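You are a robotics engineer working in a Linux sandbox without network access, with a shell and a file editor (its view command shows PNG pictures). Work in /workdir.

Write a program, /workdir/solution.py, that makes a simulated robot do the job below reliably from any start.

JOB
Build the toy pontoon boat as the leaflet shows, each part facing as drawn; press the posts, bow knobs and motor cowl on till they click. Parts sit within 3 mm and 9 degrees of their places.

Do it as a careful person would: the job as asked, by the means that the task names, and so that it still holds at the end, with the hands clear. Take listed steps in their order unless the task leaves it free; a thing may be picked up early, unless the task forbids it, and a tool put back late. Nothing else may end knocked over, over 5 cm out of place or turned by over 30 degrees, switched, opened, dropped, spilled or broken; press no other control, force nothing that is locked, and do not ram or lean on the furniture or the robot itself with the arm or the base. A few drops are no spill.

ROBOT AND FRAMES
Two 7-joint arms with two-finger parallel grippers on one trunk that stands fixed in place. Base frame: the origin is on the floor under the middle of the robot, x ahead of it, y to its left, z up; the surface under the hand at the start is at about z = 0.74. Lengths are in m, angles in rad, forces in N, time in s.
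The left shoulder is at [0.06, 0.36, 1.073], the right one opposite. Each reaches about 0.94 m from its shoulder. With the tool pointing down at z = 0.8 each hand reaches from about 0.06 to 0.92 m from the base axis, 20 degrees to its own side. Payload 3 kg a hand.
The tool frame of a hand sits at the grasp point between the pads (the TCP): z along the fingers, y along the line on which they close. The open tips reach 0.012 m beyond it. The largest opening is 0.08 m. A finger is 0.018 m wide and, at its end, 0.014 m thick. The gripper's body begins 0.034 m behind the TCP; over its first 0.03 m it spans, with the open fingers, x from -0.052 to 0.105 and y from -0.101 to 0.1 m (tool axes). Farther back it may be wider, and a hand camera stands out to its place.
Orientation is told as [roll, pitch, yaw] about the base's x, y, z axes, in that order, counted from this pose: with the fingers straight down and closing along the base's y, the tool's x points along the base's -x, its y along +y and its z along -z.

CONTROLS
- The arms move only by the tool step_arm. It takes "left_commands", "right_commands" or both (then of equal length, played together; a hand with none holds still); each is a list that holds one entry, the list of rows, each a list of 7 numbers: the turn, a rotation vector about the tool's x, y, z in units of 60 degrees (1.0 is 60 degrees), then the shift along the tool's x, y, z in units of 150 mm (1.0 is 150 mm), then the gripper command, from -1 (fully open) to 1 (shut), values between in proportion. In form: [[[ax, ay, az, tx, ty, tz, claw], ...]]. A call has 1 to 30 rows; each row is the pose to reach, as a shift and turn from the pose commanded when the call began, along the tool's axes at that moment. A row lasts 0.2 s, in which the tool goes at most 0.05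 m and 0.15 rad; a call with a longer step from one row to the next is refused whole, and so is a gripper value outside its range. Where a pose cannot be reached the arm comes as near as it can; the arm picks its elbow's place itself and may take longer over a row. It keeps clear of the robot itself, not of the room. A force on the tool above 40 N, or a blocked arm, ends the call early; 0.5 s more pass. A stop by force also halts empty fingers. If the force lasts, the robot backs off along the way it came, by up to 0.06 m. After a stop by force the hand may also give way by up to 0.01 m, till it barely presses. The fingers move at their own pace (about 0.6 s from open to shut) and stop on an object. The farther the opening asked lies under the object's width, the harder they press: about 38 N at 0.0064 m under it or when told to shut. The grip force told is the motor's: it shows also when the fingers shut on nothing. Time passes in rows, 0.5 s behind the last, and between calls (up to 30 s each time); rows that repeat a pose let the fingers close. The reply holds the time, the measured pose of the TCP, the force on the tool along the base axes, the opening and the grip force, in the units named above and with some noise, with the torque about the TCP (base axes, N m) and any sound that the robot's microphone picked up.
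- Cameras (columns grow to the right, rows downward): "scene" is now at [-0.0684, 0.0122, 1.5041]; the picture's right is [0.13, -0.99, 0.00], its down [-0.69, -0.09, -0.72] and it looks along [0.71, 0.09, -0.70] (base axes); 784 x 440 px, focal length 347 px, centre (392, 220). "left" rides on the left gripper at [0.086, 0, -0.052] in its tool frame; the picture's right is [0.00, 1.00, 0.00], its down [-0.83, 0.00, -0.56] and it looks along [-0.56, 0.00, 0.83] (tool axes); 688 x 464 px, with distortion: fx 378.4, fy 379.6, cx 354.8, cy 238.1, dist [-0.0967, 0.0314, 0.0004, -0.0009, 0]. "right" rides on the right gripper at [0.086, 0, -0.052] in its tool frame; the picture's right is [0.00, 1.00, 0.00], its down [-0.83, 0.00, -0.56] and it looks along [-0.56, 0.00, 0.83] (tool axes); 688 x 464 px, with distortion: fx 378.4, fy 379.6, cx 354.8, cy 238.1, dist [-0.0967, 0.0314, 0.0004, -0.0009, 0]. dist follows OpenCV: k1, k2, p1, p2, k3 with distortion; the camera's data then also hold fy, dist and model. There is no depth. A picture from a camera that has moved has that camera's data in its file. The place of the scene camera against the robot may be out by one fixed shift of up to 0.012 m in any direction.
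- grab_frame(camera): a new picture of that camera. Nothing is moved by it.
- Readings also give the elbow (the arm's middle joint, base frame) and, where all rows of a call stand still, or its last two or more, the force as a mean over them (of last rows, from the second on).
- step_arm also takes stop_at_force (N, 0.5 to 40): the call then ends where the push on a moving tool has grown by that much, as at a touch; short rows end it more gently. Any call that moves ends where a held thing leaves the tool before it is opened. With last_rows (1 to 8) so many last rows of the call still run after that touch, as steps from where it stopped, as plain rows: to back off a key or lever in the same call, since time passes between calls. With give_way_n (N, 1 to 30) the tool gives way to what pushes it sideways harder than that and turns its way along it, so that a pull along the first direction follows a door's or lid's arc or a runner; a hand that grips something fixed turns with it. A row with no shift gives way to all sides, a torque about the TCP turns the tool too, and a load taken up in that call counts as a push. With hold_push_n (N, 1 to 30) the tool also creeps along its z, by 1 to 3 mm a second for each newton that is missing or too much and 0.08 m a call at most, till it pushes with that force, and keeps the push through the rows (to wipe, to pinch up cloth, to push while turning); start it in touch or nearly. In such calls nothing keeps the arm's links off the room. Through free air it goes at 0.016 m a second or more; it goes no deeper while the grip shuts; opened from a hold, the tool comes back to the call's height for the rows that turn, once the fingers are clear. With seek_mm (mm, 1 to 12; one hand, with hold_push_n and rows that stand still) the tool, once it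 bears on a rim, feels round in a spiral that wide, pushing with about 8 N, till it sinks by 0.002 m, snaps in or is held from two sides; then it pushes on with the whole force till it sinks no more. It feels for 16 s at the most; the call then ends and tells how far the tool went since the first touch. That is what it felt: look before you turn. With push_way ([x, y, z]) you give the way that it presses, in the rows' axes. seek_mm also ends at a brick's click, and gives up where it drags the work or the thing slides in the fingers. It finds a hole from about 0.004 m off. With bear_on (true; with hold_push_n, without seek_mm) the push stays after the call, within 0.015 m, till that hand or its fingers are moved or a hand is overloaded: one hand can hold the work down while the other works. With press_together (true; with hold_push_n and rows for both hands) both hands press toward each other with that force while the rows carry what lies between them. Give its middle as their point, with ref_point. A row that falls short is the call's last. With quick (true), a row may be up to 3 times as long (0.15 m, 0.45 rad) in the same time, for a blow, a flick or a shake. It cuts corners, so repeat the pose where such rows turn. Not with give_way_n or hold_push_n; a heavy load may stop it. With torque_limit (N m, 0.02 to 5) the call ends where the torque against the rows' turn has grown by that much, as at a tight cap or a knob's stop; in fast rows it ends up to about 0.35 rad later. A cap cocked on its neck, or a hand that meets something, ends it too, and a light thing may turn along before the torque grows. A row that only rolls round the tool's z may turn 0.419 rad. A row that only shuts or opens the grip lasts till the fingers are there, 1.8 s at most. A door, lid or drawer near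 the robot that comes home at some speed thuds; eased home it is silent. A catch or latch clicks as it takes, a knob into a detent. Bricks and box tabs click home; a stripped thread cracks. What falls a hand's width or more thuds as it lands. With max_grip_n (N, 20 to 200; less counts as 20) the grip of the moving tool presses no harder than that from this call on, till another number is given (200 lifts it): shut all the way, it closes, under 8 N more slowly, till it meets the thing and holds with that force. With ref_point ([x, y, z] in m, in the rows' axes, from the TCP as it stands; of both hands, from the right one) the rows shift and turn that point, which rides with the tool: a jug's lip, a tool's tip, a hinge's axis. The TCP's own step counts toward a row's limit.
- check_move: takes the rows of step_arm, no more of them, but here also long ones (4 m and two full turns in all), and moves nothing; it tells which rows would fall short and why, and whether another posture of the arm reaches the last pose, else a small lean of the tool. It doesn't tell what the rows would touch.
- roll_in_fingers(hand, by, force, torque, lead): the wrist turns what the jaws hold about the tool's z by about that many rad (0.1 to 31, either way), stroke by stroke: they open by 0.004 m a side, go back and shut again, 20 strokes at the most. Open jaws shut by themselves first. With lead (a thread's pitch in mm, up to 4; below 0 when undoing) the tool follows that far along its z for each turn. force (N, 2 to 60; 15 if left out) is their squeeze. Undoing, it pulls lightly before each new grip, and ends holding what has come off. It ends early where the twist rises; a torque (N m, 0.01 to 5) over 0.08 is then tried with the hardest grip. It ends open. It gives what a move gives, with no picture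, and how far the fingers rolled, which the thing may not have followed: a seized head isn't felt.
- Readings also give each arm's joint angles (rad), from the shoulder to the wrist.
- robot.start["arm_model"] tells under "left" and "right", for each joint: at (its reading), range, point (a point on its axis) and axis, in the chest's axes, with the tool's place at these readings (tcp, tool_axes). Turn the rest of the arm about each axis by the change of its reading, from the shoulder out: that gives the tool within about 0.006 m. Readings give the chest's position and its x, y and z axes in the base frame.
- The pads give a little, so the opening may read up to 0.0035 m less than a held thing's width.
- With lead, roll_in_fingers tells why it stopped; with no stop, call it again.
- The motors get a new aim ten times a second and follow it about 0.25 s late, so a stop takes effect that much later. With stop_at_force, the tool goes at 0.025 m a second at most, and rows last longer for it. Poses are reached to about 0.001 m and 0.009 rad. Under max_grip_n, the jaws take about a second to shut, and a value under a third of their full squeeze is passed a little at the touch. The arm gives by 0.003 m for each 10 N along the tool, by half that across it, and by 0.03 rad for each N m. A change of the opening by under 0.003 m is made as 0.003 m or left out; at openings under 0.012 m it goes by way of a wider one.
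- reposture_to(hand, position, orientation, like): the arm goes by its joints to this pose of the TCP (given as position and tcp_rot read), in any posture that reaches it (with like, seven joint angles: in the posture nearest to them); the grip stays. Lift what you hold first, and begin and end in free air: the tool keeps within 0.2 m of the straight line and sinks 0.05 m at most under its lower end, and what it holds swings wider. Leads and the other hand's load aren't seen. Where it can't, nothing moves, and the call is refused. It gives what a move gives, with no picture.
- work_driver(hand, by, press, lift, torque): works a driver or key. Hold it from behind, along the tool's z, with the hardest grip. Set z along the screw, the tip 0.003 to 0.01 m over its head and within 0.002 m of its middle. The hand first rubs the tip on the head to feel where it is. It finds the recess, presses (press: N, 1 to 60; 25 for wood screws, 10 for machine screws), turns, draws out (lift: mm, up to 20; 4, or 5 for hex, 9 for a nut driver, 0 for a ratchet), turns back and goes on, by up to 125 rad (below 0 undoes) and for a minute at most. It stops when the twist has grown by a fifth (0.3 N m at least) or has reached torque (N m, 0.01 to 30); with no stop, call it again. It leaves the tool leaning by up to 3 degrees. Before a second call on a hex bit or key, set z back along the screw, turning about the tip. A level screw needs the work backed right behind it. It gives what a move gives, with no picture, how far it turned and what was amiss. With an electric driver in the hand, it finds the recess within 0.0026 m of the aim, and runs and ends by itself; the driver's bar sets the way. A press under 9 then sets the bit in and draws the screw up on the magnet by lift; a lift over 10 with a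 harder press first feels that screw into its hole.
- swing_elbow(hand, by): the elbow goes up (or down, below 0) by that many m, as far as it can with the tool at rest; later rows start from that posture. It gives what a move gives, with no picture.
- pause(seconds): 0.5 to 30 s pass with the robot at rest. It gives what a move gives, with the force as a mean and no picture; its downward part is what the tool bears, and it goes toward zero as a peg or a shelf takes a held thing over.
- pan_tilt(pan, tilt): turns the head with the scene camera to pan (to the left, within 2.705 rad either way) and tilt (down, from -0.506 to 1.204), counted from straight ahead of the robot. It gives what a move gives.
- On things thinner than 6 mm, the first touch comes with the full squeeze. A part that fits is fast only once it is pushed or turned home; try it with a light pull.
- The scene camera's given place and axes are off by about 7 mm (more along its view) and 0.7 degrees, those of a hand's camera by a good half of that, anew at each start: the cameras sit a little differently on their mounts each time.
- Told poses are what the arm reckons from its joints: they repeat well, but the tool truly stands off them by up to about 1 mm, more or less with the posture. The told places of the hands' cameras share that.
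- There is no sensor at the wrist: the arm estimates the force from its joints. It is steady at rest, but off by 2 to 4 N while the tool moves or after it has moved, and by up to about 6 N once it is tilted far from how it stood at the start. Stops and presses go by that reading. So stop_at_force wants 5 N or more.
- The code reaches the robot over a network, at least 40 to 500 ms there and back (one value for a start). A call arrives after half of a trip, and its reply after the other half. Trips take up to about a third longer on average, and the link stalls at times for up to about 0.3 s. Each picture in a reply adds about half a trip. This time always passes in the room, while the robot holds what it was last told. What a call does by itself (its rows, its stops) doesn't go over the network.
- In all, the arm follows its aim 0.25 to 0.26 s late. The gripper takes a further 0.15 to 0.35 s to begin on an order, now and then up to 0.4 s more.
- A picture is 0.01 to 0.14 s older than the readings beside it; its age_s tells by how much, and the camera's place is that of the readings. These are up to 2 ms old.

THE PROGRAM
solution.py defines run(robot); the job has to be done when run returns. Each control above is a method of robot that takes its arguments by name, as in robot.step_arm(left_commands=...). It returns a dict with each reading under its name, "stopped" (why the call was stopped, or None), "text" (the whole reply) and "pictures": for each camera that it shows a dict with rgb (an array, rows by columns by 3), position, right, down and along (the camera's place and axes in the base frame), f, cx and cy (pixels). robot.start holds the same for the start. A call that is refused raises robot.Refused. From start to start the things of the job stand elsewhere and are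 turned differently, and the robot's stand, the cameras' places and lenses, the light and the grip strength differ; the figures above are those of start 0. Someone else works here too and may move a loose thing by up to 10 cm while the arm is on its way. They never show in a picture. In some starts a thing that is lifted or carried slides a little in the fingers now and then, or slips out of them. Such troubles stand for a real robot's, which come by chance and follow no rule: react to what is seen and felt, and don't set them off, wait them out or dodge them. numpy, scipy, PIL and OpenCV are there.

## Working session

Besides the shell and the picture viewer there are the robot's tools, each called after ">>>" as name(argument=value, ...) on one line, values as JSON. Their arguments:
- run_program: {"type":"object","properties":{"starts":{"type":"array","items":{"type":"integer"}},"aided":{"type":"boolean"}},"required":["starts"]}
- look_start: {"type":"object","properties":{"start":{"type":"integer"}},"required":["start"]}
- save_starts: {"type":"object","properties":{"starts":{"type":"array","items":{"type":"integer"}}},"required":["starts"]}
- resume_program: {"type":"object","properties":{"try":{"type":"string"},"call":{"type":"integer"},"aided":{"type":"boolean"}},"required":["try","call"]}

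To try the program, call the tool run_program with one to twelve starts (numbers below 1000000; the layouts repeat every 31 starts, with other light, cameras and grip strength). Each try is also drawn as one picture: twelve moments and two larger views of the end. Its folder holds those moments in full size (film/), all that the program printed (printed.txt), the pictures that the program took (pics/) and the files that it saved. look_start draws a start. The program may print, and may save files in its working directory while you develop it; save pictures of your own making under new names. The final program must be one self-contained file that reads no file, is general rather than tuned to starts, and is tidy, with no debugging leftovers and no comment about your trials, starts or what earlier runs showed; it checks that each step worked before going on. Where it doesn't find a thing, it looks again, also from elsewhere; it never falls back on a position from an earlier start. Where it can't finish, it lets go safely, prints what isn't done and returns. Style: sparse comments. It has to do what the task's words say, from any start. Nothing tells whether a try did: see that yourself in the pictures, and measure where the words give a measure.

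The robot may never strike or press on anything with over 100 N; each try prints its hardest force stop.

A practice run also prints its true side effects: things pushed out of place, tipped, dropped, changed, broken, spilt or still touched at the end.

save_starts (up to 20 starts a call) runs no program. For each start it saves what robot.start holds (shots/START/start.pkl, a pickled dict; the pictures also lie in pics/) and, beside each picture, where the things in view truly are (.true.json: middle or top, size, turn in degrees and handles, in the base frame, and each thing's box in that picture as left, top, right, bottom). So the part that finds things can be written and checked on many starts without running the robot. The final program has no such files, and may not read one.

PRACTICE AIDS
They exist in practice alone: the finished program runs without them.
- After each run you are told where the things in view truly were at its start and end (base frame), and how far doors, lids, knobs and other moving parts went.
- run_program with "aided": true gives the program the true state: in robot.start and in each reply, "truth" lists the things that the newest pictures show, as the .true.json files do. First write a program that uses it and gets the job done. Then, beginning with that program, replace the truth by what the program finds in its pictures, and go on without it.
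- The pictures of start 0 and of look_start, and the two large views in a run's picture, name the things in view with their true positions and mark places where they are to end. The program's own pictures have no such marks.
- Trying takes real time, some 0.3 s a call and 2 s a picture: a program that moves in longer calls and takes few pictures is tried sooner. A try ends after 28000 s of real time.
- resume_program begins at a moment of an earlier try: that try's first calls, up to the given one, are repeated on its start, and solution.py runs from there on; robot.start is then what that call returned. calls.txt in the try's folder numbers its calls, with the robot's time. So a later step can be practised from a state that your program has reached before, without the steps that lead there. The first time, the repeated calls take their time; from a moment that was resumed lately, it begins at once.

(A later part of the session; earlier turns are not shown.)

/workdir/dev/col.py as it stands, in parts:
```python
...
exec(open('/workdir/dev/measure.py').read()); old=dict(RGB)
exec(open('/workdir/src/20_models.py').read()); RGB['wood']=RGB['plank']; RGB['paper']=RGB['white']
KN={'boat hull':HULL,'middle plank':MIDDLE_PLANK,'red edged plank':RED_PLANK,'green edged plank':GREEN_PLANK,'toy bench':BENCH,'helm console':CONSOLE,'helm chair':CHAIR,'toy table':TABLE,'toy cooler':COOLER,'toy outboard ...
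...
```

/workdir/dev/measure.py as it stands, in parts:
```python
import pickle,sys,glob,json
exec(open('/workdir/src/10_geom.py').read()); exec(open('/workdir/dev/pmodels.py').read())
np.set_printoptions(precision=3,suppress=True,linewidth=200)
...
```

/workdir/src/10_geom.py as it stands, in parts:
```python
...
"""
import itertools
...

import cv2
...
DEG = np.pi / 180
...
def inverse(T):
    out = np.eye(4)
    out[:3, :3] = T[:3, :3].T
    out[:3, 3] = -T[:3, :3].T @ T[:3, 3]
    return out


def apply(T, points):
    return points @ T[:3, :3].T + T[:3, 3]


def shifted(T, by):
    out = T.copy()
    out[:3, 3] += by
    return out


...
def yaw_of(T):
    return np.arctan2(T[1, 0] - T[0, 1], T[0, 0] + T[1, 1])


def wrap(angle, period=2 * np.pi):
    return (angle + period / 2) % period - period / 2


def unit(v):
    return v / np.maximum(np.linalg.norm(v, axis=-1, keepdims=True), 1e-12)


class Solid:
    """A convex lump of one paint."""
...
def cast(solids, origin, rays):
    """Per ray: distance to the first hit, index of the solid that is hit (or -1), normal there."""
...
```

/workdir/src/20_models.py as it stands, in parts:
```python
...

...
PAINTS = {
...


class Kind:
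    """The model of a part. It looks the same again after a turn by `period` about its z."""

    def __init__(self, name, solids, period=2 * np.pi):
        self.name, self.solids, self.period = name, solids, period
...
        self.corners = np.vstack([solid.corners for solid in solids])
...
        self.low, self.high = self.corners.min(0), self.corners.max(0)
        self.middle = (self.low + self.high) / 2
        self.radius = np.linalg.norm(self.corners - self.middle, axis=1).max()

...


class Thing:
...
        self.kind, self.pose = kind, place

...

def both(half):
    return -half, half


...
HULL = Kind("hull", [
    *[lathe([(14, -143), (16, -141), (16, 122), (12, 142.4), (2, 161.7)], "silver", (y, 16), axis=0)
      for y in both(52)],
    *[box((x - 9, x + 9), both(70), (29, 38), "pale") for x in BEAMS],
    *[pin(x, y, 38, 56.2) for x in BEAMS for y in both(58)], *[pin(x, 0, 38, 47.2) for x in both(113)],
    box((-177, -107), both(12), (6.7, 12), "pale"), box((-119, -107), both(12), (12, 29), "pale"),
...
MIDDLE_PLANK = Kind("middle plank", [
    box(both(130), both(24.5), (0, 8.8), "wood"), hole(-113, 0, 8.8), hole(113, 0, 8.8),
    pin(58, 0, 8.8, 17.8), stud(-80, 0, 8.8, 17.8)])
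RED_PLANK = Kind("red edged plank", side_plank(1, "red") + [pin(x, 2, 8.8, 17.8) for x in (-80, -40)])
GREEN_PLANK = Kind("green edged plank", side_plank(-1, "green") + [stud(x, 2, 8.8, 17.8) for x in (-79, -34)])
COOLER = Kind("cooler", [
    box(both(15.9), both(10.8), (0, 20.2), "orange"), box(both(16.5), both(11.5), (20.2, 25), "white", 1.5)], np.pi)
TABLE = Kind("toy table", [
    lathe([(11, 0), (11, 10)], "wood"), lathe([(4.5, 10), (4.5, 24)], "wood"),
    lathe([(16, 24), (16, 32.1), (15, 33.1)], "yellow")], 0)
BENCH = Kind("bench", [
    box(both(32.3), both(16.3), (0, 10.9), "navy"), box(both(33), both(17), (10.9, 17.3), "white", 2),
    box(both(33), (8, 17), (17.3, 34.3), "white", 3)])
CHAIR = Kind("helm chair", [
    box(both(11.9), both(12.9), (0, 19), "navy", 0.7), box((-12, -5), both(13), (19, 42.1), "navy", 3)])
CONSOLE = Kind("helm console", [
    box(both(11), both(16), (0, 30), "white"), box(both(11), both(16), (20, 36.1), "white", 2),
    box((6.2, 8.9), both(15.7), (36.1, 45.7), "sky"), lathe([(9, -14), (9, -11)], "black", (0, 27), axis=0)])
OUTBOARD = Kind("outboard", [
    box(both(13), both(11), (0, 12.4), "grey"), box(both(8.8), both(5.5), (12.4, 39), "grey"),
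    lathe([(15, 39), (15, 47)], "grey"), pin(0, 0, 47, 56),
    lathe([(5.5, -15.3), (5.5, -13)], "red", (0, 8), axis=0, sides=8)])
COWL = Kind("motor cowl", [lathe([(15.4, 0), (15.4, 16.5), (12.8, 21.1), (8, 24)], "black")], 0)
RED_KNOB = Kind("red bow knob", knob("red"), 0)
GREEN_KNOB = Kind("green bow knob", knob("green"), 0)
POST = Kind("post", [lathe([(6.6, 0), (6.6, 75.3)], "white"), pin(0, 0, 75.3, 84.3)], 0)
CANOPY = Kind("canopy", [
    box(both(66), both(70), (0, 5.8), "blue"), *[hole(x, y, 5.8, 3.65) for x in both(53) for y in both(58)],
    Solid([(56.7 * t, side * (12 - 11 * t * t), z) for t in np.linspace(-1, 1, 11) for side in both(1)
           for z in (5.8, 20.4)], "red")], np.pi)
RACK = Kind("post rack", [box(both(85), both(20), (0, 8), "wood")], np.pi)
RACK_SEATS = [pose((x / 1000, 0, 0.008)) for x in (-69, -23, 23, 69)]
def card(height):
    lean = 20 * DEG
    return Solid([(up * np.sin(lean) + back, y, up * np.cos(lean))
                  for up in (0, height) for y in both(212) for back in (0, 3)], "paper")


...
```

```bash
cd /workdir; python3 - <<'E'
s=open('src/20_models.py').read()
old=s[s.index('class Kind:'):s.index('def both(half)')]
new='''# Against the table's colour: log brightness of a lit top, log red/green, log blue/green.
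PAINTS = {
    "table": (0, 0, 0), "white": (0.59, 0.18, 0.09), "paper": (0.55, 0.19, 0.08), "silver": (0.47, 0.15, 0.15),
    "grey": (0.15, 0.11, 0.16), "black": (-0.55, 0.1, 0.13), "hole": (-1.1, 0.1, 0), "pale": (0.29, 0.27, -0.1),
    "wood": (0.13, 0.4, -0.28), "orange": (-0.05, 0.76, -0.68), "yellow": (0.35, 0.28, -0.72),
    "red": (-0.11, 1.07, 0.09), "green": (-0.03, -0.58, -0.35), "blue": (0, -0.32, 0.47),
    "navy": (-0.15, -0.29, 0.46), "sky": (0.44, 0, 0.22)}


class Kind:
    """The model of a part. It looks the same again after a turn by `period` about its z."""

    def __init__(self, name, solids, period=2 * np.pi):
        self.name, self.solids, self.period = name, solids, period
        self.paints = np.array([list(PAINTS).index(solid.paint) for solid in solids])
        self.corners = np.vstack([solid.corners for solid in solids])
        self.edge_ends = np.vstack([solid.corners[solid.edges] for solid in solids])
        self.edge_planes = np.vstack([solid.planes[solid.sides] for solid in solids])
        self.low, self.high = self.corners.min(0), self.corners.max(0)
        self.middle = (self.low + self.high) / 2
        self.radius = np.linalg.norm(self.corners - self.middle, axis=1).max()

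    @cached_property
    def skin(self):
        """Points strewn over the outside, in random order, with their normals and paints."""
        random = np.random.default_rng(0)
        facets = np.vstack([solid.corners[solid.facets] for solid in self.solids])
        normals = np.vstack([solid.planes[solid.facet_face, :3] for solid in self.solids])
        paints = np.repeat(self.paints, [len(solid.facets) for solid in self.solids])
        areas = np.linalg.norm(np.cross(facets[:, 1] - facets[:, 0], facets[:, 2] - facets[:, 0]), axis=1) / 2
        picks = random.choice(len(areas), int(np.clip(areas.sum() / 0.003 ** 2, 600, 6000)), p=areas / areas.sum())
        points = np.einsum("ij,ijk->ik", random.dirichlet((1, 1, 1), len(picks)), facets[picks])
        above = points + 0.0002 * normals[picks]
        bare = np.all([(above @ solid.planes[:, :3].T + solid.planes[:, 3]).max(1) > 0 for solid in self.solids], 0)
        return points[bare], normals[picks][bare], paints[picks][bare]


class Thing:
    def __init__(self, kind, place=None):
        self.kind, self.pose = kind, place

    @property
    def middle(self):
        return apply(self.pose, self.kind.middle)


'''
s=s.replace(old,new)
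open('src/20_models.py','w').write(s)
g=open('src/10_geom.py').read()
g=g.replace("import itertools\n","import itertools\nfrom functools import cached_property\n")
open('src/10_geom.py','w').write(g)
E
cat > src/30_vision.py <<'E'


# ---------------------------------------------------------------- seeing

MOUNT = np.array([[0, -0.827, -0.5622, 0.086], [1, 0, 0, 0], [0, -0.5622, 0.827, -0.052], [0, 0, 0, 1]])
MOUNT[:3, :3] = Rotation.from_matrix(MOUNT[:3, :3]).as_matrix()
TO_TONES = np.array([[1 / 3, 1, 0], [1 / 3, -1, -1], [1 / 3, 0, 1]], np.float32)
TONES = np.array(list(PAINTS.values()), np.float32)
COLOURS = np.exp(TONES @ np.linalg.inv(TO_TONES))
UNKNOWN = 0.4
ON_TABLE = (0.02, 0.02, 0, 0, 0, 0.3)


def fingers(opening, margin):
    """The outline of the two fingers, as they hide things from the hand's camera."""
    inner = 500 * opening

    def piece(side, *levels):
        return Solid([(x, side * (inner + y), z) for z, half, near, far in levels
                      for x in both(half + margin) for y in (near - margin, far + margin)], "black")
    pad, knee, root = (-9, 9, 0, 16), (-25, 11, 12, 28), (-45, 12, 12, 40)
    return Kind("fingers", [piece(side, *levels) for side in both(1)
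                            for levels in (((12 + margin, 9, 0, 14), pad), (pad, knee), (knee, root))])


def likeness(tones):
    """How well each colour agrees with each paint, from 0 to 1; the paints go along the first axis."""
    light, red, blue = np.moveaxis(tones, -1, 0)
    misfits = []
    for top, a, b in TONES.tolist():
        depth = (a * a + b * b) ** 0.5
        u, v = (a / depth, b / depth) if depth else (1.0, 0.0)
        along, across = 0.035 + 0.2 * depth, 0.035 + 0.07 * depth
        glare = np.maximum(np.maximum(light - top - 0.15, top - 0.8 - light), 0) / 0.15
        misfits.append(glare ** 2 + ((red * u + blue * v - depth) / along) ** 2 + ((red * v - blue * u) / across) ** 2)
    misfits = np.array(misfits)
    return np.exp((np.minimum(misfits.min(0), 9) - misfits) / 4)


class Camera:
    """What is learnt about a hand's camera: how it sits off its told place."""

    def __init__(self):
        self.error, self.calibrated = np.eye(4), False


class View:
    """An undistorted picture, with its colours taken against the table's."""

    def __init__(self, picture, camera, opening):
        self.camera = camera
        self.focal = np.array([picture["f"], picture.get("fy", picture["f"])])
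        self.centre = np.array([picture["cx"], picture["cy"]])
        self.size = np.array(picture["rgb"].shape[1::-1])
        self.told = pose(picture["position"])
        self.told[:3, :3] = Rotation.from_matrix(np.transpose([picture[k] for k in ("right", "down", "along")])).as_matrix()
        self.tool = self.told @ inverse(MOUNT)
        self.fingers = Thing(fingers(opening, 1 if camera.calibrated else 7), self.tool)
        lens = np.vstack([np.column_stack([np.diag(self.focal), self.centre]), Z])
        maps = cv2.initUndistortRectifyMap(lens, np.array(picture.get("dist", [0.0] * 5)), None, lens,
                                           tuple(self.size.tolist()), cv2.CV_32FC1)
        rgb = cv2.remap(picture["rgb"].astype(np.float32), *maps, cv2.INTER_CUBIC, borderMode=cv2.BORDER_REPLICATE)
        rgb = np.maximum(rgb, 0) + 12
        logs = np.log(cv2.blur(rgb, (4, 4))[::4, ::4]).reshape(-1, 3)
        hues = (logs @ TO_TONES)[:, 1:]
        table = np.array([-0.15, -0.15])
        for spread in (0.13, 0.06, 0.04):
            alike = np.linalg.norm(hues - table, axis=1)
            alike = alike <= max(spread, np.percentile(alike, 2))
            table = np.median(hues[alike], 0)
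        self.rgb = rgb / np.exp(np.median(logs[alike], 0))
        self.tones = np.log(cv2.GaussianBlur(self.rgb, (0, 0), 0.7)) @ TO_TONES

    @property
    def pose(self):
        return self.told @ self.camera.error

    @cached_property
    def paint_maps(self):
        return np.array([cv2.GaussianBlur(layer, (0, 0), 1.2) for layer in likeness(self.tones)])

    def project(self, points):
        seen = apply(inverse(self.pose), points)
        return seen[..., :2] / np.maximum(seen[..., 2:], 0.005) * self.focal + self.centre

    def inside(self, pixels, border=4):
        return ((pixels > border) & (pixels < self.size - 1 - border)).all(-1)

    def render(self, scene, pixels):
        """Per pixel: depth, index of the thing (-1 for the table), paint, and how far its face looks up."""
        rays = np.column_stack([(pixels - self.centre) / self.focal, np.ones(len(pixels))])
        depth, up = np.full(len(rays), np.inf), np.ones(len(rays))
        owner, paint = np.full(len(rays), -1), np.zeros(len(rays), int)
        for index, thing in enumerate(scene):
            local = inverse(thing.pose) @ self.pose
            ways = rays @ local[:3, :3].T
            aside = np.linalg.norm(np.cross(unit(ways), thing.kind.middle - local[:3, 3]), axis=1)
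            near = np.flatnonzero(aside < thing.kind.radius)
            if len(near):
                reach, which, normal = cast(thing.kind.solids, local[:3, 3], ways[near])
                first = reach < depth[near]
                hit = near[first]
                depth[hit], owner[hit], paint[hit] = reach[first], index, thing.kind.paints[which[first]]
                up[hit] = normal[first] @ thing.pose[2, :3]
        return depth, owner, paint, up

    def cover(self, things):
        """The mask of the pixels that these things and the fingers take up."""
        mask = np.zeros(self.size[::-1], np.uint8)
        for thing in [self.fingers, *things]:
            for solid in thing.kind.solids:
                corners = apply(thing.pose, solid.corners)
                if apply(inverse(self.pose), corners)[:, 2].max() > 0.005:
                    cv2.fillConvexPoly(mask, cv2.convexHull(self.project(corners).round().astype(np.int32)), 1)
        return cv2.dilate(mask, np.ones((5, 5))) > 0


class Trace:
    """Points on a thing's visible edges, paired with the edges that a view shows within `reach` pixels."""

    def __init__(self, view, thing, scene, reach):
        self.view, self.thing = view, thing
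        kind, eye = thing.kind, apply(inverse(thing.pose), view.pose[:3, 3])
        front = kind.edge_planes @ np.append(eye, 1) > 0
        up = kind.edge_planes[..., :3] @ thing.pose[2, :3]
        ends = kind.edge_ends[(front[:, 0] != front[:, 1]) | (front[:, 0] & (np.ptp(up, axis=1) > 0.8))]
        runs = ends[:, 1] - ends[:, 0]
        sight = ends.mean(1) - eye
        lengths = np.linalg.norm(np.cross(runs, sight), axis=1) / (sight ** 2).sum(1) * view.focal[0]
        total = np.cumsum(lengths)
        at = np.arange(0.5, total[-1], max(2, total[-1] / 900))
        edge = np.searchsorted(total, at)
        points = ends[edge, 1] - runs[edge] * ((total[edge] - at) / lengths[edge])[:, None]
        pixels = view.project(apply(thing.pose, points))
        along = unit(view.project(apply(thing.pose, points + 1e-4 * unit(runs[edge]))) - pixels)
        points, pixels, along = (a[view.inside(pixels, 6)] for a in (points, pixels, along))
        across = along[:, ::-1] * (1, -1)

        probes = np.vstack([pixels, pixels + 1.5 * across, pixels - 1.5 * across])
        depth, owner, paint, up = (a.reshape(3, -1) for a in view.render([view.fingers, thing, *scene], probes))
        colours = COLOURS[paint] * (0.7 + 0.3 * np.maximum(up, 0))[..., None]
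        contrast = colours[1] - colours[2]
        shown = depth[0] > apply(inverse(view.pose) @ thing.pose, points)[:, 2] - 0.0004
        shown &= (owner != 0).all(0) & (np.linalg.norm(contrast, axis=1) > 0.15)
        self.points, self.across, self.seen = points[shown], across[shown], pixels[shown]
        self.weight = np.zeros(shown.sum())
        if shown.any():
            self.match(along[shown], contrast[shown], reach)

    def match(self, along, contrast, reach):
        offsets = np.arange(-reach - 1.5, reach + 1.6, 0.5)
        line = self.seen[:, None] + offsets[:, None] * self.across[:, None]
        profile = sum(cv2.remap(self.view.rgb, (line + k * along[:, None]).astype(np.float32), None,
                                cv2.INTER_LINEAR, borderMode=cv2.BORDER_REPLICATE) for k in (-0.7, 0, 0.7)) / 3
        profile = (profile * unit(contrast)[:, None]).sum(2)
        rise, offsets = profile[:, 4:] - profile[:, :-4], offsets[3:-3]
        before, here, after = rise[:, :-2], rise[:, 1:-1], rise[:, 2:]
        merit = np.where((here >= before) & (here > after), here * np.exp(-0.5 * (offsets / reach) ** 2), 0)
        best = np.arange(len(merit)), merit.argmax(1)
        nudge = 0.25 * (before - after)[best] / np.minimum((before - 2 * here + after)[best], -1e-6)
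        self.seen = self.seen + (offsets[best[1]] + np.clip(nudge, -0.5, 0.5))[:, None] * self.across
        least = np.maximum(0.04, 0.08 * np.linalg.norm(contrast, axis=1))
        self.weight = np.where(merit[best] > least, np.minimum(merit[best] / 0.22, 1) ** 2, 0)

    def misses(self):
        return ((self.view.project(apply(self.thing.pose, self.points)) - self.seen) * self.across).sum(1)

    def slopes(self, frame):
        """How the misses change as the thing shifts and turns along the axes of `frame`."""
        seen = apply(inverse(self.view.pose) @ self.thing.pose, self.points)
        pull = self.across * self.view.focal / seen[:, 2:]
        pull = np.column_stack([pull, -(pull * seen[:, :2]).sum(1) / seen[:, 2]])
        to_frame = inverse(frame) @ self.view.pose
        pull = pull @ to_frame[:3, :3].T
        return np.hstack([pull, np.cross(apply(to_frame, seen), pull)])

    def trust(self, misses, reach):
        return self.weight / (1 + (4 * misses / reach) ** 2)


def fit(views, group, scene, freedom=ON_TABLE, reaches=(8, 4, 2), frame=None):
    """Moves a group of things as one, till their edges lie on those in the views.

    `freedom` tells how far it may be expected to shift and turn along the axes of `frame`.
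    """
    frame = pose(group[0].middle) if frame is None else frame
    freedom, moved, starts = np.array(freedom), np.zeros(6), [thing.pose for thing in group]
    for reach in reaches:
        traces = [Trace(view, thing, [other for other in dict.fromkeys([*group, *scene]) if other is not thing], reach)
                  for view in views for thing in group]
        slopes = np.vstack([trace.slopes(frame) for trace in traces]) * freedom
        for _ in range(4):
            misses = [trace.misses() for trace in traces]
            weighted = slopes.T * np.concatenate([trace.trust(miss, reach) for trace, miss in zip(traces, misses)])
            moved -= np.linalg.solve(weighted @ slopes + np.eye(6), weighted @ np.concatenate(misses) + moved)
            change = frame @ pose(*np.split(moved * freedom, 2)) @ inverse(frame)
            for thing, start in zip(group, starts):
                thing.pose = change @ start


class Verdict:
    """How much of a thing a view should show, and how well its edges and colours agree."""

    def __init__(self, view, thing, scene):
        others = [other for other in scene if other is not thing]
        points, normals, _ = (a[:700] for a in thing.kind.skin)
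        points = apply(thing.pose, points)
        facing = (unit(view.pose[:3, 3] - points) * (normals @ thing.pose[:3, :3].T)).sum(1)
        pixels, facing = view.project(points[facing > 0]), facing[facing > 0]
        inside = view.inside(pixels)
        _, owner, paint, _ = view.render([thing, view.fingers, *others], pixels[inside])
        area = facing[inside] * (owner == 0)
        self.shown, self.colour, self.edges = area.sum() / facing.sum(), 0, 0
        if self.shown > 0.03:
            columns, rows = pixels[inside].round().astype(int).T
            self.colour = likeness(view.tones[rows, columns])[paint, np.arange(len(paint))] @ area / area.sum()
            trace = Trace(view, thing, others, 2)
            self.edges = ((trace.weight > 0) / (1 + (trace.misses() / 1.2) ** 4)).sum() / (len(trace.weight) + 3)
        self.score = self.colour + self.edges
        self.good = self.colour > 0.55 and self.edges > 0.5 and self.score > 1.25


def sketch(kind, rest):
    """Sample points of a kind at rest on the table, with a fringe of bare table around its foot."""
    points, normals, paints = kind.skin
    points, normals = apply(rest, points), normals @ rest[:3, :3].T
    visible = np.flatnonzero(normals[:, 2] > -0.5)[:200]
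    foot = points[points[:, 2] < points[:, 2].min() + 0.015, :2]
    ring = foot[ConvexHull(foot).vertices]
    runs = np.roll(ring, -1, 0) - ring
    total = np.cumsum(np.linalg.norm(runs, axis=1))
    at = (np.arange(40) * 0.618 % 1) * total[-1]
    side = np.searchsorted(total, at)
    outward = unit(runs[side, ::-1] * (1, -1))
    fringe = ring[side] + runs[side] - unit(runs[side]) * (total[side] - at)[:, None] + 0.005 * outward
    order = np.argsort(np.concatenate([np.linspace(0, 1, len(visible)), np.linspace(0.02, 1, 40)]))
    return (np.vstack([points[visible], np.column_stack([fringe, np.full(40, points[:, 2].min())])])[order],
            np.vstack([normals[visible], np.column_stack([outward, np.full(40, 0.3)])])[order],
            np.concatenate([paints[visible], np.zeros(40, int)])[order])


def guesses(view, kind, rest, taken, near, within):
    """The poses, turned about z and shifted from `rest`, that best agree with the colours outside `taken`."""
    points, normals, paints = sketch(kind, rest)
    middle = apply(rest, kind.middle)
    points = points - middle * (1, 1, 0)
    maps = np.where(taken, np.float32(UNKNOWN), view.paint_maps)
    maps[:, [0, -1]] = maps[:, :, [0, -1]] = UNKNOWN

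    def read(paint, places):
        columns, rows = np.moveaxis(np.clip(view.project(places) + 0.5, 0, view.size - 1).astype(int), -1, 0)
        return maps[paint, rows, columns]
    step = np.clip(kind.radius / 8, 0.002, 0.005)
    span = np.arange(-within, within + step / 2, step)
    places = np.array(np.meshgrid(span + near[0], span + near[1], 0)).reshape(3, -1).T
    crown = points[np.argmin(np.linalg.norm(points[:, :2], axis=1) + (normals[:, 2] < 0.5)), 2]
    places = places[read(np.unique(kind.paints)[:, None], places + crown * Z).max(0) > 0.6]
    period = kind.period if rest[2, 2] > 0.99 else 2 * np.pi
    yaws = np.linspace(0, period, max(1, int(period * kind.radius / step / 1.5)), endpoint=False)
    turns = Rotation.from_rotvec(yaws[:, None] * Z).as_matrix()
    place, yaw = (a.ravel() for a in np.indices((len(places), len(yaws))))
    for count, keep in ((12, 20000), (50, 1500), (len(points), 300)):
        spots, faces = (a[:count] @ turns.transpose(0, 2, 1) for a in (points, normals))
        scores = np.zeros(len(place))
        for part in np.array_split(np.arange(len(place)), len(place) * count // 500000 + 1):
            at = places[place[part]]
            facing = np.maximum((faces[yaw[part]] * unit(view.pose[:3, 3] - at - crown * Z)[:, None]).sum(2), 0)
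            scores[part] = (read(paints[:count], at[:, None] + spots[yaw[part]]) * facing).sum(1) / (facing.sum(1) + 0.1)
        best = np.argsort(-scores)[:keep]
        place, yaw, scores = place[best], yaw[best], scores[best]
    found = []
    for at, angle, score in zip(places[place], yaws[yaw], scores):
        if score > max(0.55, 0.85 * scores[0]) and len(found) < 4 and all(
                np.linalg.norm(at - other) > kind.radius / 3 or abs(wrap(angle - turn, period or 1)) > 0.5
                for other, turn in found):
            found.append((at, angle))
    return [pose(at, angle * Z) @ shifted(rest, -middle * (1, 1, 0)) for at, angle in found]


def search(view, kind, rests, scene, near, within):
    """The pose of a thing of this kind that the view shows apart from `scene`, or None."""
    freedom = ON_TABLE if view.camera.calibrated else (0.02, 0.02, 0.005, 0.01, 0.01, 0.3)
    taken, tried = view.cover(scene), []

    def attempt(place):
        thing = Thing(kind, place)
        fit([view], [thing], scene, freedom, (6, 4, 2))
        verdict = Verdict(view, thing, scene)
        if verdict.shown > 0.5:
            tried.append((verdict.score, verdict.good, thing))
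    for rest in rests:
        for place in guesses(view, kind, rest, taken, near, within):
            attempt(place)
    if not tried:
        return None
    best = max(tried, key=lambda entry: entry[0])[2]
    if kind.period:
        for angle in (np.pi,) if kind.radius > 0.035 else (np.pi, np.pi / 2, -np.pi / 2):
            attempt(pose(best.middle, angle * Z) @ shifted(best.pose, -best.middle))
    _, good, best = max(tried, key=lambda entry: entry[0])
    return best.pose if good else None
E
cat > dev/lib.py <<'E'
import pickle,glob,json,time,sys
for _f in sorted(glob.glob('/workdir/src/*.py')): exec(compile(open(_f).read(),_f,'exec'))
np.set_printoptions(precision=3,suppress=True,linewidth=200)
KN={'boat hull':HULL,'middle plank':MIDDLE_PLANK,'red edged plank':RED_PLANK,'green edged plank':GREEN_PLANK,'toy bench':BENCH,'helm console':CONSOLE,'helm chair':CHAIR,'toy table':TABLE,'toy cooler':COOLER,'toy outboard':OUTBOARD,'boat canopy':CANOPY,'motor cowl':COWL,'red bow knob':RED_KNOB,'green bow knob':GREEN_KNOB}
def overlay(view,scene,sc=2,fing=True):
    im=cv2.resize(np.clip(view.rgb*[112,135,112]-12,0,255).astype(np.uint8),None,fx=sc,fy=sc,interpolation=cv2.INTER_CUBIC)[:,:,::-1].copy()
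    for t in scene:
        tr=Trace(view,t,[o for o in scene if o is not t],2)
        for u,w in zip(view.project(apply(t.pose,tr.points)),tr.weight): cv2.circle(im,tuple(int(a) for a in np.round((u+.5)*sc-.5)),1,(255,0,255) if w else (0,0,0),-1)
    if fing:
        for s in view.fingers.kind.solids: cv2.polylines(im,[cv2.convexHull(((view.project(apply(view.tool,s.corners))+.5)*sc).astype(np.int32))],True,(0,255,255),1)
    return im[::-1,::-1].copy()
E
cat > dev/t_search.py <<'E'
exec(open('/workdir/dev/lib.py').read())
FULL=Kind('rack',RACK.solids+[Solid(apply(T,s.corners)*1000,s.paint) for T in RACK_SEATS for s in POST.solids],np.pi)
LOW=Kind('leaflet',[card(80)])
ims=[]
for s in map(int,sys.argv[1:]):
    st=pickle.load(open(f'shots/{s}/start.pkl','rb')); tr=json.load(open(f'shots/{s}/pics/000_scene.true.json'))['things']
    for h in('left','right'):
        t0=time.time(); v=View(st['pictures'][h],Camera(),0.08); scene=[]; out=[]
        for k in [CANOPY,RED_PLANK,GREEN_PLANK,MIDDLE_PLANK,HULL,FULL,LOW,BENCH,BENCH,BENCH,TABLE,CHAIR,COOLER,CONSOLE,OUTBOARD,COWL,RED_KNOB,GREEN_KNOB]:
            t1=time.time(); p=search(v,k,[pose((0,0,.74))],scene,(0.8,0.15),0.6); dt=time.time()-t1
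            if p is None: out.append(f'{k.name}:-({dt:.1f})'); continue
            t=Thing(k,p); vd=Verdict(v,t,scene); scene.append(t)
            c=[a for a in tr if KN[a['name']] is k]
            if c:
                a=min(c,key=lambda a:np.linalg.norm(p[:2,3]-a['centre'][:2])); e=np.linalg.norm(p[:2,3]-a['centre'][:2])*1e3; dy=wrap(yaw_of(p)-a['yaw']*DEG,k.period)/DEG if k.period else 0
                out.append(f"{'!!!' if e>25 or abs(dy)>8 else ''}{k.name}:{e:.0f}mm,{dy:.0f}d c{vd.colour:.2f} e{vd.edges:.2f}({dt:.1f})")
            else: out.append(f"{k.name}:{p[:2,3]},{yaw_of(p)/DEG:.0f} c{vd.colour:.2f} e{vd.edges:.2f}({dt:.1f})")
        print(s,h,round(time.time()-t0,1),' | '.join(out),flush=True); ims.append(overlay(v,scene,1))
cv2.imwrite('tmp/m.png',np.vstack([np.hstack(ims[i:i+2]) for i in range(0,min(len(ims),6),2)]))
E
python3 dev/t_search.py 0 3
```

```text
0 left 5.4 canopy:2mm,-0d c0.95 e0.93(0.3) | red edged plank:4mm,-0d c0.94 e0.92(0.6) | green edged plank:3mm,-0d c0.93 e0.93(0.6) | middle plank:1mm,-0d c0.96 e0.88(0.5) | hull:10mm,-0d c0.97 e0.78(0.8) | rack:[0.651 0.068],-96 c0.94 e0.89(0.3) | leaflet:-(0.5) | bench:10mm,-1d c0.89 e0.83(0.3) | !!!bench:351mm,-163d c0.78 e0.64(0.3) | !!!bench:406mm,-73d c0.82 e0.53(0.3) | toy table:-(0.0) | helm chair:-(0.0) | cooler:-(0.3) | helm console:-(0.3) | outboard:-(0.3) | motor cowl:-(0.0) | red bow knob:-(0.0) | green bow knob:-(0.0)
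0 right 3.8 canopy:-(0.1) | red edged plank:-(0.2) | green edged plank:-(0.2) | middle plank:-(0.2) | hull:-(0.5) | rack:[0.655 0.071],84 c0.95 e0.76(0.3) | leaflet:-(0.4) | bench:1mm,0d c0.91 e0.84(0.2) | bench:1mm,0d c0.92 e0.83(0.2) | bench:2mm,0d c0.91 e0.79(0.2) | toy table:3mm,0d c1.00 e0.84(0.0) | helm chair:2mm,-1d c0.97 e0.80(0.1) | cooler:2mm,0d c0.92 e0.93(0.2) | !!!helm console:250mm,-158d c0.89 e0.69(0.2) | outboard:2mm,1d c0.95 e0.68(0.2) | motor cowl:4mm,0d c0.83 e0.92(0.1) | red bow knob:3mm,0d c1.00 e0.89(0.0) | green bow knob:-(0.1)
3 left 4.5 canopy:3mm,0d c0.96 e0.97(0.3) | red edged plank:5mm,1d c0.95 e0.94(0.6) | green edged plank:4mm,0d c0.93 e0.96(0.6) | middle plank:3mm,0d c0.97 e0.91(0.5) | hull:5mm,1d c0.96 e0.82(0.6) | rack:[0.584 0.083],-93 c0.93 e0.97(0.3) | leaflet:-(0.3) | bench:15mm,0d c0.90 e0.87(0.2) | !!!bench:60mm,172d c0.83 e0.64(0.2) | bench:11mm,1d c0.91 e0.86(0.2) | toy table:-(0.0) | helm chair:-(0.0) | cooler:-(0.2) | helm console:-(0.2) | outboard:-(0.1) | motor cowl:-(0.0) | red bow knob:-(0.0) | green bow knob:-(0.0)
3 right 7.1 canopy:-(0.1) | red edged plank:-(0.3) | green edged plank:-(0.3) | middle plank:-(0.3) | hull:9mm,0d c0.94 e0.84(1.4) | rack:-(0.5) | leaflet:-(1.1) | bench:2mm,0d c0.91 e0.80(0.4) | !!!bench:83mm,173d c0.87 e0.66(0.4) | !!!bench:109mm,174d c0.85 e0.57(0.4) | toy table:1mm,0d c0.98 e0.76(0.1) | helm chair:1mm,1d c0.92 e0.79(0.2) | cooler:-(0.5) | helm console:2mm,1d c0.87 e0.76(0.5) | outboard:1mm,0d c0.96 e0.76(0.3) | motor cowl:4mm,0d c0.79 e0.94(0.1) | red bow knob:1mm,0d c1.00 e0.83(0.1) | green bow knob:1mm,0d c1.00 e0.85(0.1)
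```

View /workdir/tmp/m.png

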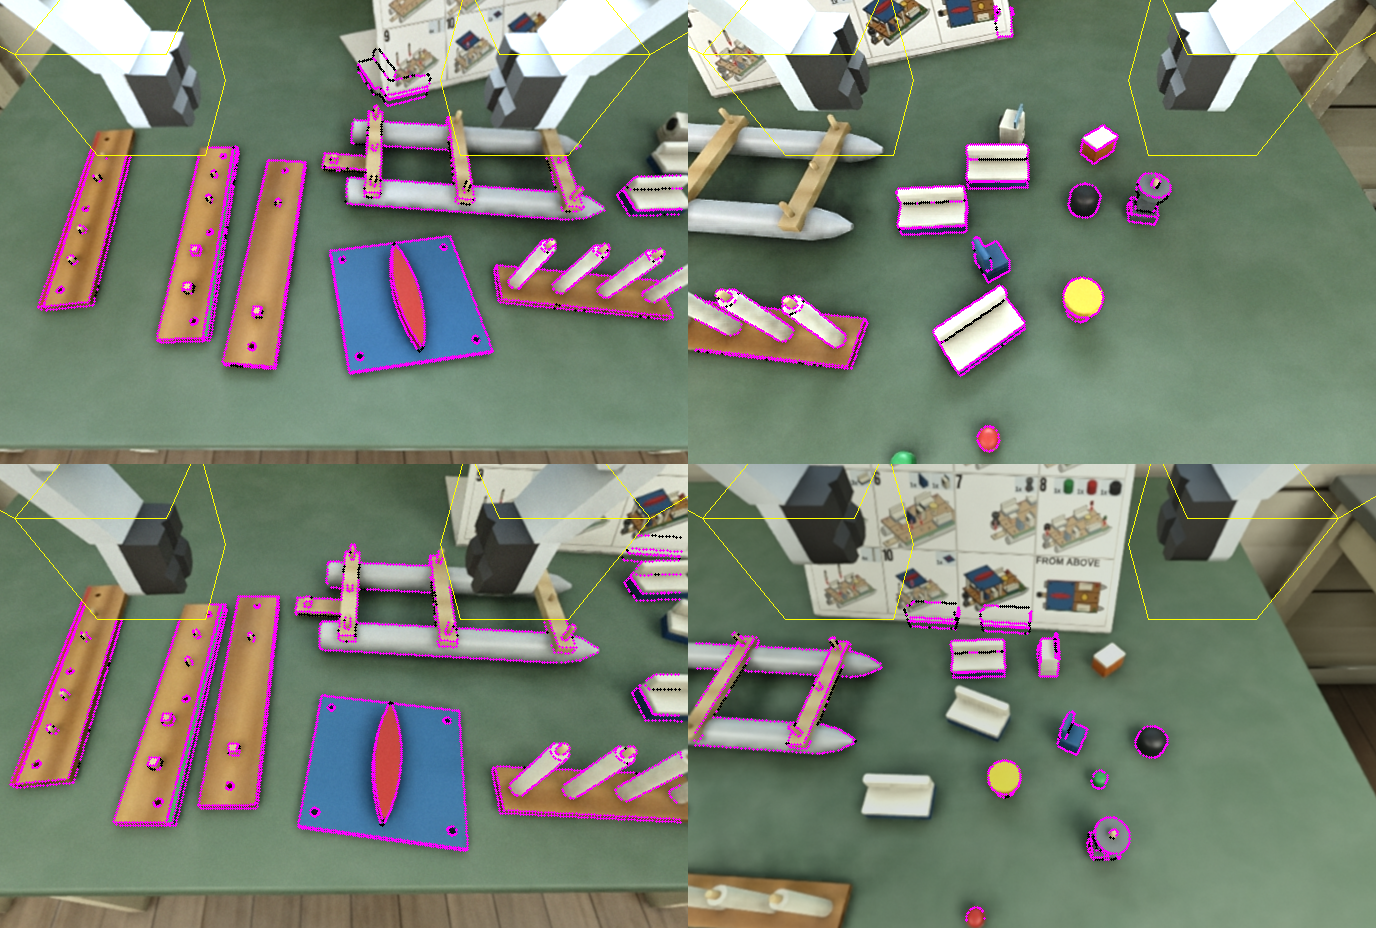

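```bash
cd /workdir; python3 - <<'E'
import pickle,numpy as np
np.set_printoptions(precision=3,suppress=True,linewidth=200)
for s in (0,5):
    st=pickle.load(open(f'shots/{s}/start.pkl','rb'))
    print(st['chest position'],st['chest axes'])
    m=st['arm_model']; print(m.keys()); print(m['left'])
E
grep -h -i -m3 -A3 "check" runs/*/printed.txt | head -30; head -c 1500 runs/008_start4/printed.txt; head -5 runs/008_start4/calls.txt; ls runs/008_start4 | head -20; ls runs/008_start4/pics | head -5
```

```text
[0.0, -0.0001, 1.0729] [[1.0, -0.0004, 0.0], [0.0004, 1.0, 0.0], [0.0, 0.0, 1.0]]
dict_keys(['left', 'right'])
{'at': [-0.00017, -0.09809, 0.05969, 2.21814, 0.00663, 1.01962, 0.05463], 'range': [[-2.86234, 2.86234], [-1.72788, 1.72788], [-2.86234, 2.86234], [0.10472, 3.03687], [-2.86234, 2.86234], [-0.57596, 3.12414], [-3.64774, 2.07694]], 'point': [[0.06, 0.36, 0.0], [0.06, 0.36, 0.0], [0.029, 0.36, 0.3145], [0.111, 0.3551, 0.3225], [0.481, 0.3339, 0.1924], [0.481, 0.3339, 0.1924], [0.569, 0.329, 0.0855]], 'axis': [[0.0, 0.0, -1.0], [-0.0002, 1.0, 0.0], [0.098, 0.0, -0.9952], [0.0592, 0.9982, 0.0058], [-0.8515, 0.0474, 0.5222], [0.0557, 0.9985, 0.0002], [-0.0017, -0.0001, 1.0]], 'slides': [False, False, False, False, False, False, False], 'tcp': [0.5692, 0.329, -0.0145], 'tool_axes': [[-1.0, 0.001, -0.0017], [0.001, 1.0, 0.0001], [0.0017, 0.0001, -1.0]]}
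[-0.0, 0.0002, 1.0733] [[1.0, 0.0, 0.0], [0.0, 1.0, 0.0], [0.0, 0.0, 1.0]]
dict_keys(['left', 'right'])
{'at': [0.16458, -0.13718, 0.11502, 2.32164, 0.0185, 0.95644, 0.26232], 'range': [[-2.86234, 2.86234], [-1.72788, 1.72788], [-2.86234, 2.86234], [0.10472, 3.03687], [-2.86234, 2.86234], [-0.57596, 3.12414], [-3.64774, 2.07694]], 'point': [[0.06, 0.36, 0.0], [0.06, 0.36, 0.0], [0.0174, 0.3671, 0.313], [0.0959, 0.3444, 0.3242], [0.444, 0.2474, 0.1703], [0.444, 0.2474, 0.1703], [0.5288, 0.2242, 0.0633]], 'axis': [[0.0, 0.0, -1.0], [0.1638, 0.9865, 0.0], [0.1349, -0.0224, -0.9906], [0.2749, 0.9613, 0.0157], [-0.788, 0.216, 0.5765], [0.2647, 0.9643, 0.0006], [-0.0001, -0.0006, 1.0]], 'slides': [False, False, False, False, False, False, False], 'tcp': [0.5288, 0.2242, -0.0367], 'tool_axes': [[-1.0, 0.0055, -0.0001], [0.0055, 1.0, 0.0006], [0.0001, 0.0006, -1.0]]}
[('boat hull', [0.784, 0.121, 0.768]), ('middle plank', [0.67, 0.353, 0.749]), ('red edged plank', [0.772, 0.619, 0.749]), ('green edged plank', [0.712, 0.475, 0.749]), ('toy bench', [0.649, -0.113, 0.757]), ('helm console', [0.824, -0.215, 0.763]), ('helm chair', [0.743, -0.207, 0.761]), ('toy table', [0.665, -0.242, 0.756]), ('toy cooler', [0.843, -0.271, 0.752]), ('toy outboard', [0.771, -0.284, 0.768]), ('boat canopy', [0.601, 0.218, 0.75]), ('motor cowl', [0.578, -0.238, 0.752]), ('red bow knob', [0.582, -0.111, 0.748]), ('green bow knob', [0.637, -0.192, 0.748])]
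bench 0.0656 31.3
[0.5    0.0304 0.9973] [-0.     -0.9247 -1.5708]
table 0.0309 29.6
stopped stopped in row 8 (left hand): the force on the tool passed its limit at 49 N (the readings are from after the stop) (hand on the other arm); the commanded pose is now the measured one
cowl 0.0299 29.5
stopped stopped in row 7 (left hand): the force on the tool passed its limit at 42 N (the readings are from after the stop) (hand on the other arm); the commanded pose is now the measured one
motor 0.0289 29.0
stopped stopped in row 11 (left hand): the force on the tool passed its limit at 89 N (the readings are from after the stop); the commanded pose is now the measured one
short [ 0.0027 -0.0031 -0.0009]
chair 0.0238 30.8
stopped stopped in row 9 (left hand): the force on the tool passed its limit at 56 N (the readings are from after the stop) (hand on the other arm); the commanded pose is now the measured one
console 01 3.5 s step_arm
2 4.7 s step_arm
3 5.9 s step_arm
4 8.1 s step_arm
5 10.5 s step_arm
bench0.pkl
bench1.pkl
bench2.pkl
bench3.pkl
bench4.pkl
bench5.pkl
bench6.pkl
bench_held.pkl
bench_rpose.pkl
bench_under.pkl
calls.txt
chair0.pkl
chair1.pkl
chair2.pkl
chair3.pkl
chair4.pkl
chair5.pkl
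chair6.pkl
chair_held.pkl
chair_rpose.pkl
000_left.json
000_left.png
000_right.json
000_right.png
000_scene.json
```

```bash
cd /workdir; cat > dev/t_fing.py <<'E'
exec(open('/workdir/dev/lib.py').read())
c=Camera(); c.error=pose(np.array([-5.69,1.15,4.96])/1e3,np.array([.59,-.24,-.34])*DEG); c.calibrated=True
f=sorted(glob.glob('runs/007_start7/*.pkl'))[0]
v=View(pickle.load(open(f,'rb'))['pic'],c,0.08)
cv2.imwrite('tmp/m.png',overlay(v,[],2)[:420])
E
python3 dev/t_fing.py; ls runs/007_start7/*.pkl runs/008_start4/*.pkl | xargs -n1 basename | tr '\n' ' '
```

```text
can0.pkl can1.pkl can2.pkl can3.pkl can4.pkl can5.pkl grn0.pkl grn1.pkl grn2.pkl grn3.pkl hull0.pkl hull1.pkl hull2.pkl hull3.pkl hull4.pkl hull5.pkl mid0.pkl mid1.pkl mid2.pkl mid3.pkl rack0.pkl rack1.pkl rack2.pkl rack3.pkl rack4.pkl red0.pkl red1.pkl red2.pkl bench0.pkl bench1.pkl bench2.pkl bench3.pkl bench4.pkl bench5.pkl bench6.pkl bench_held.pkl bench_rpose.pkl bench_under.pkl chair0.pkl chair1.pkl chair2.pkl chair3.pkl chair4.pkl chair5.pkl chair6.pkl chair_held.pkl chair_rpose.pkl chair_under.pkl console0.pkl console1.pkl console2.pkl console3.pkl console4.pkl console5.pkl console6.pkl console_held.pkl console_rpose.pkl console_under.pkl cooler0.pkl cooler1.pkl cooler2.pkl cooler3.pkl cooler4.pkl cooler5.pkl cooler6.pkl cooler_held.pkl cooler_rpose.pkl cooler_under.pkl cowl0.pkl cowl1.pkl cowl2.pkl cowl3.pkl cowl4.pkl cowl5.pkl cowl6.pkl cowl_held.pkl cowl_rpose.pkl cowl_under.pkl knob0.pkl knob1.pkl knob2.pkl knob3.pkl knob4.pkl knob5.pkl knob6.pkl knob_held.pkl knob_rpose.pkl knob_under.pkl motor0.pkl motor1.pkl motor2.pkl motor3.pkl motor4.pkl motor5.pkl motor6.pkl motor_held.pkl motor_rpose.pkl motor_under.pkl table0.pkl table1.pkl table2.pkl table3.pkl table4.pkl table5.pkl table6.pkl table_held.pkl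 table_rpose.pkl table_under.pkl 
```

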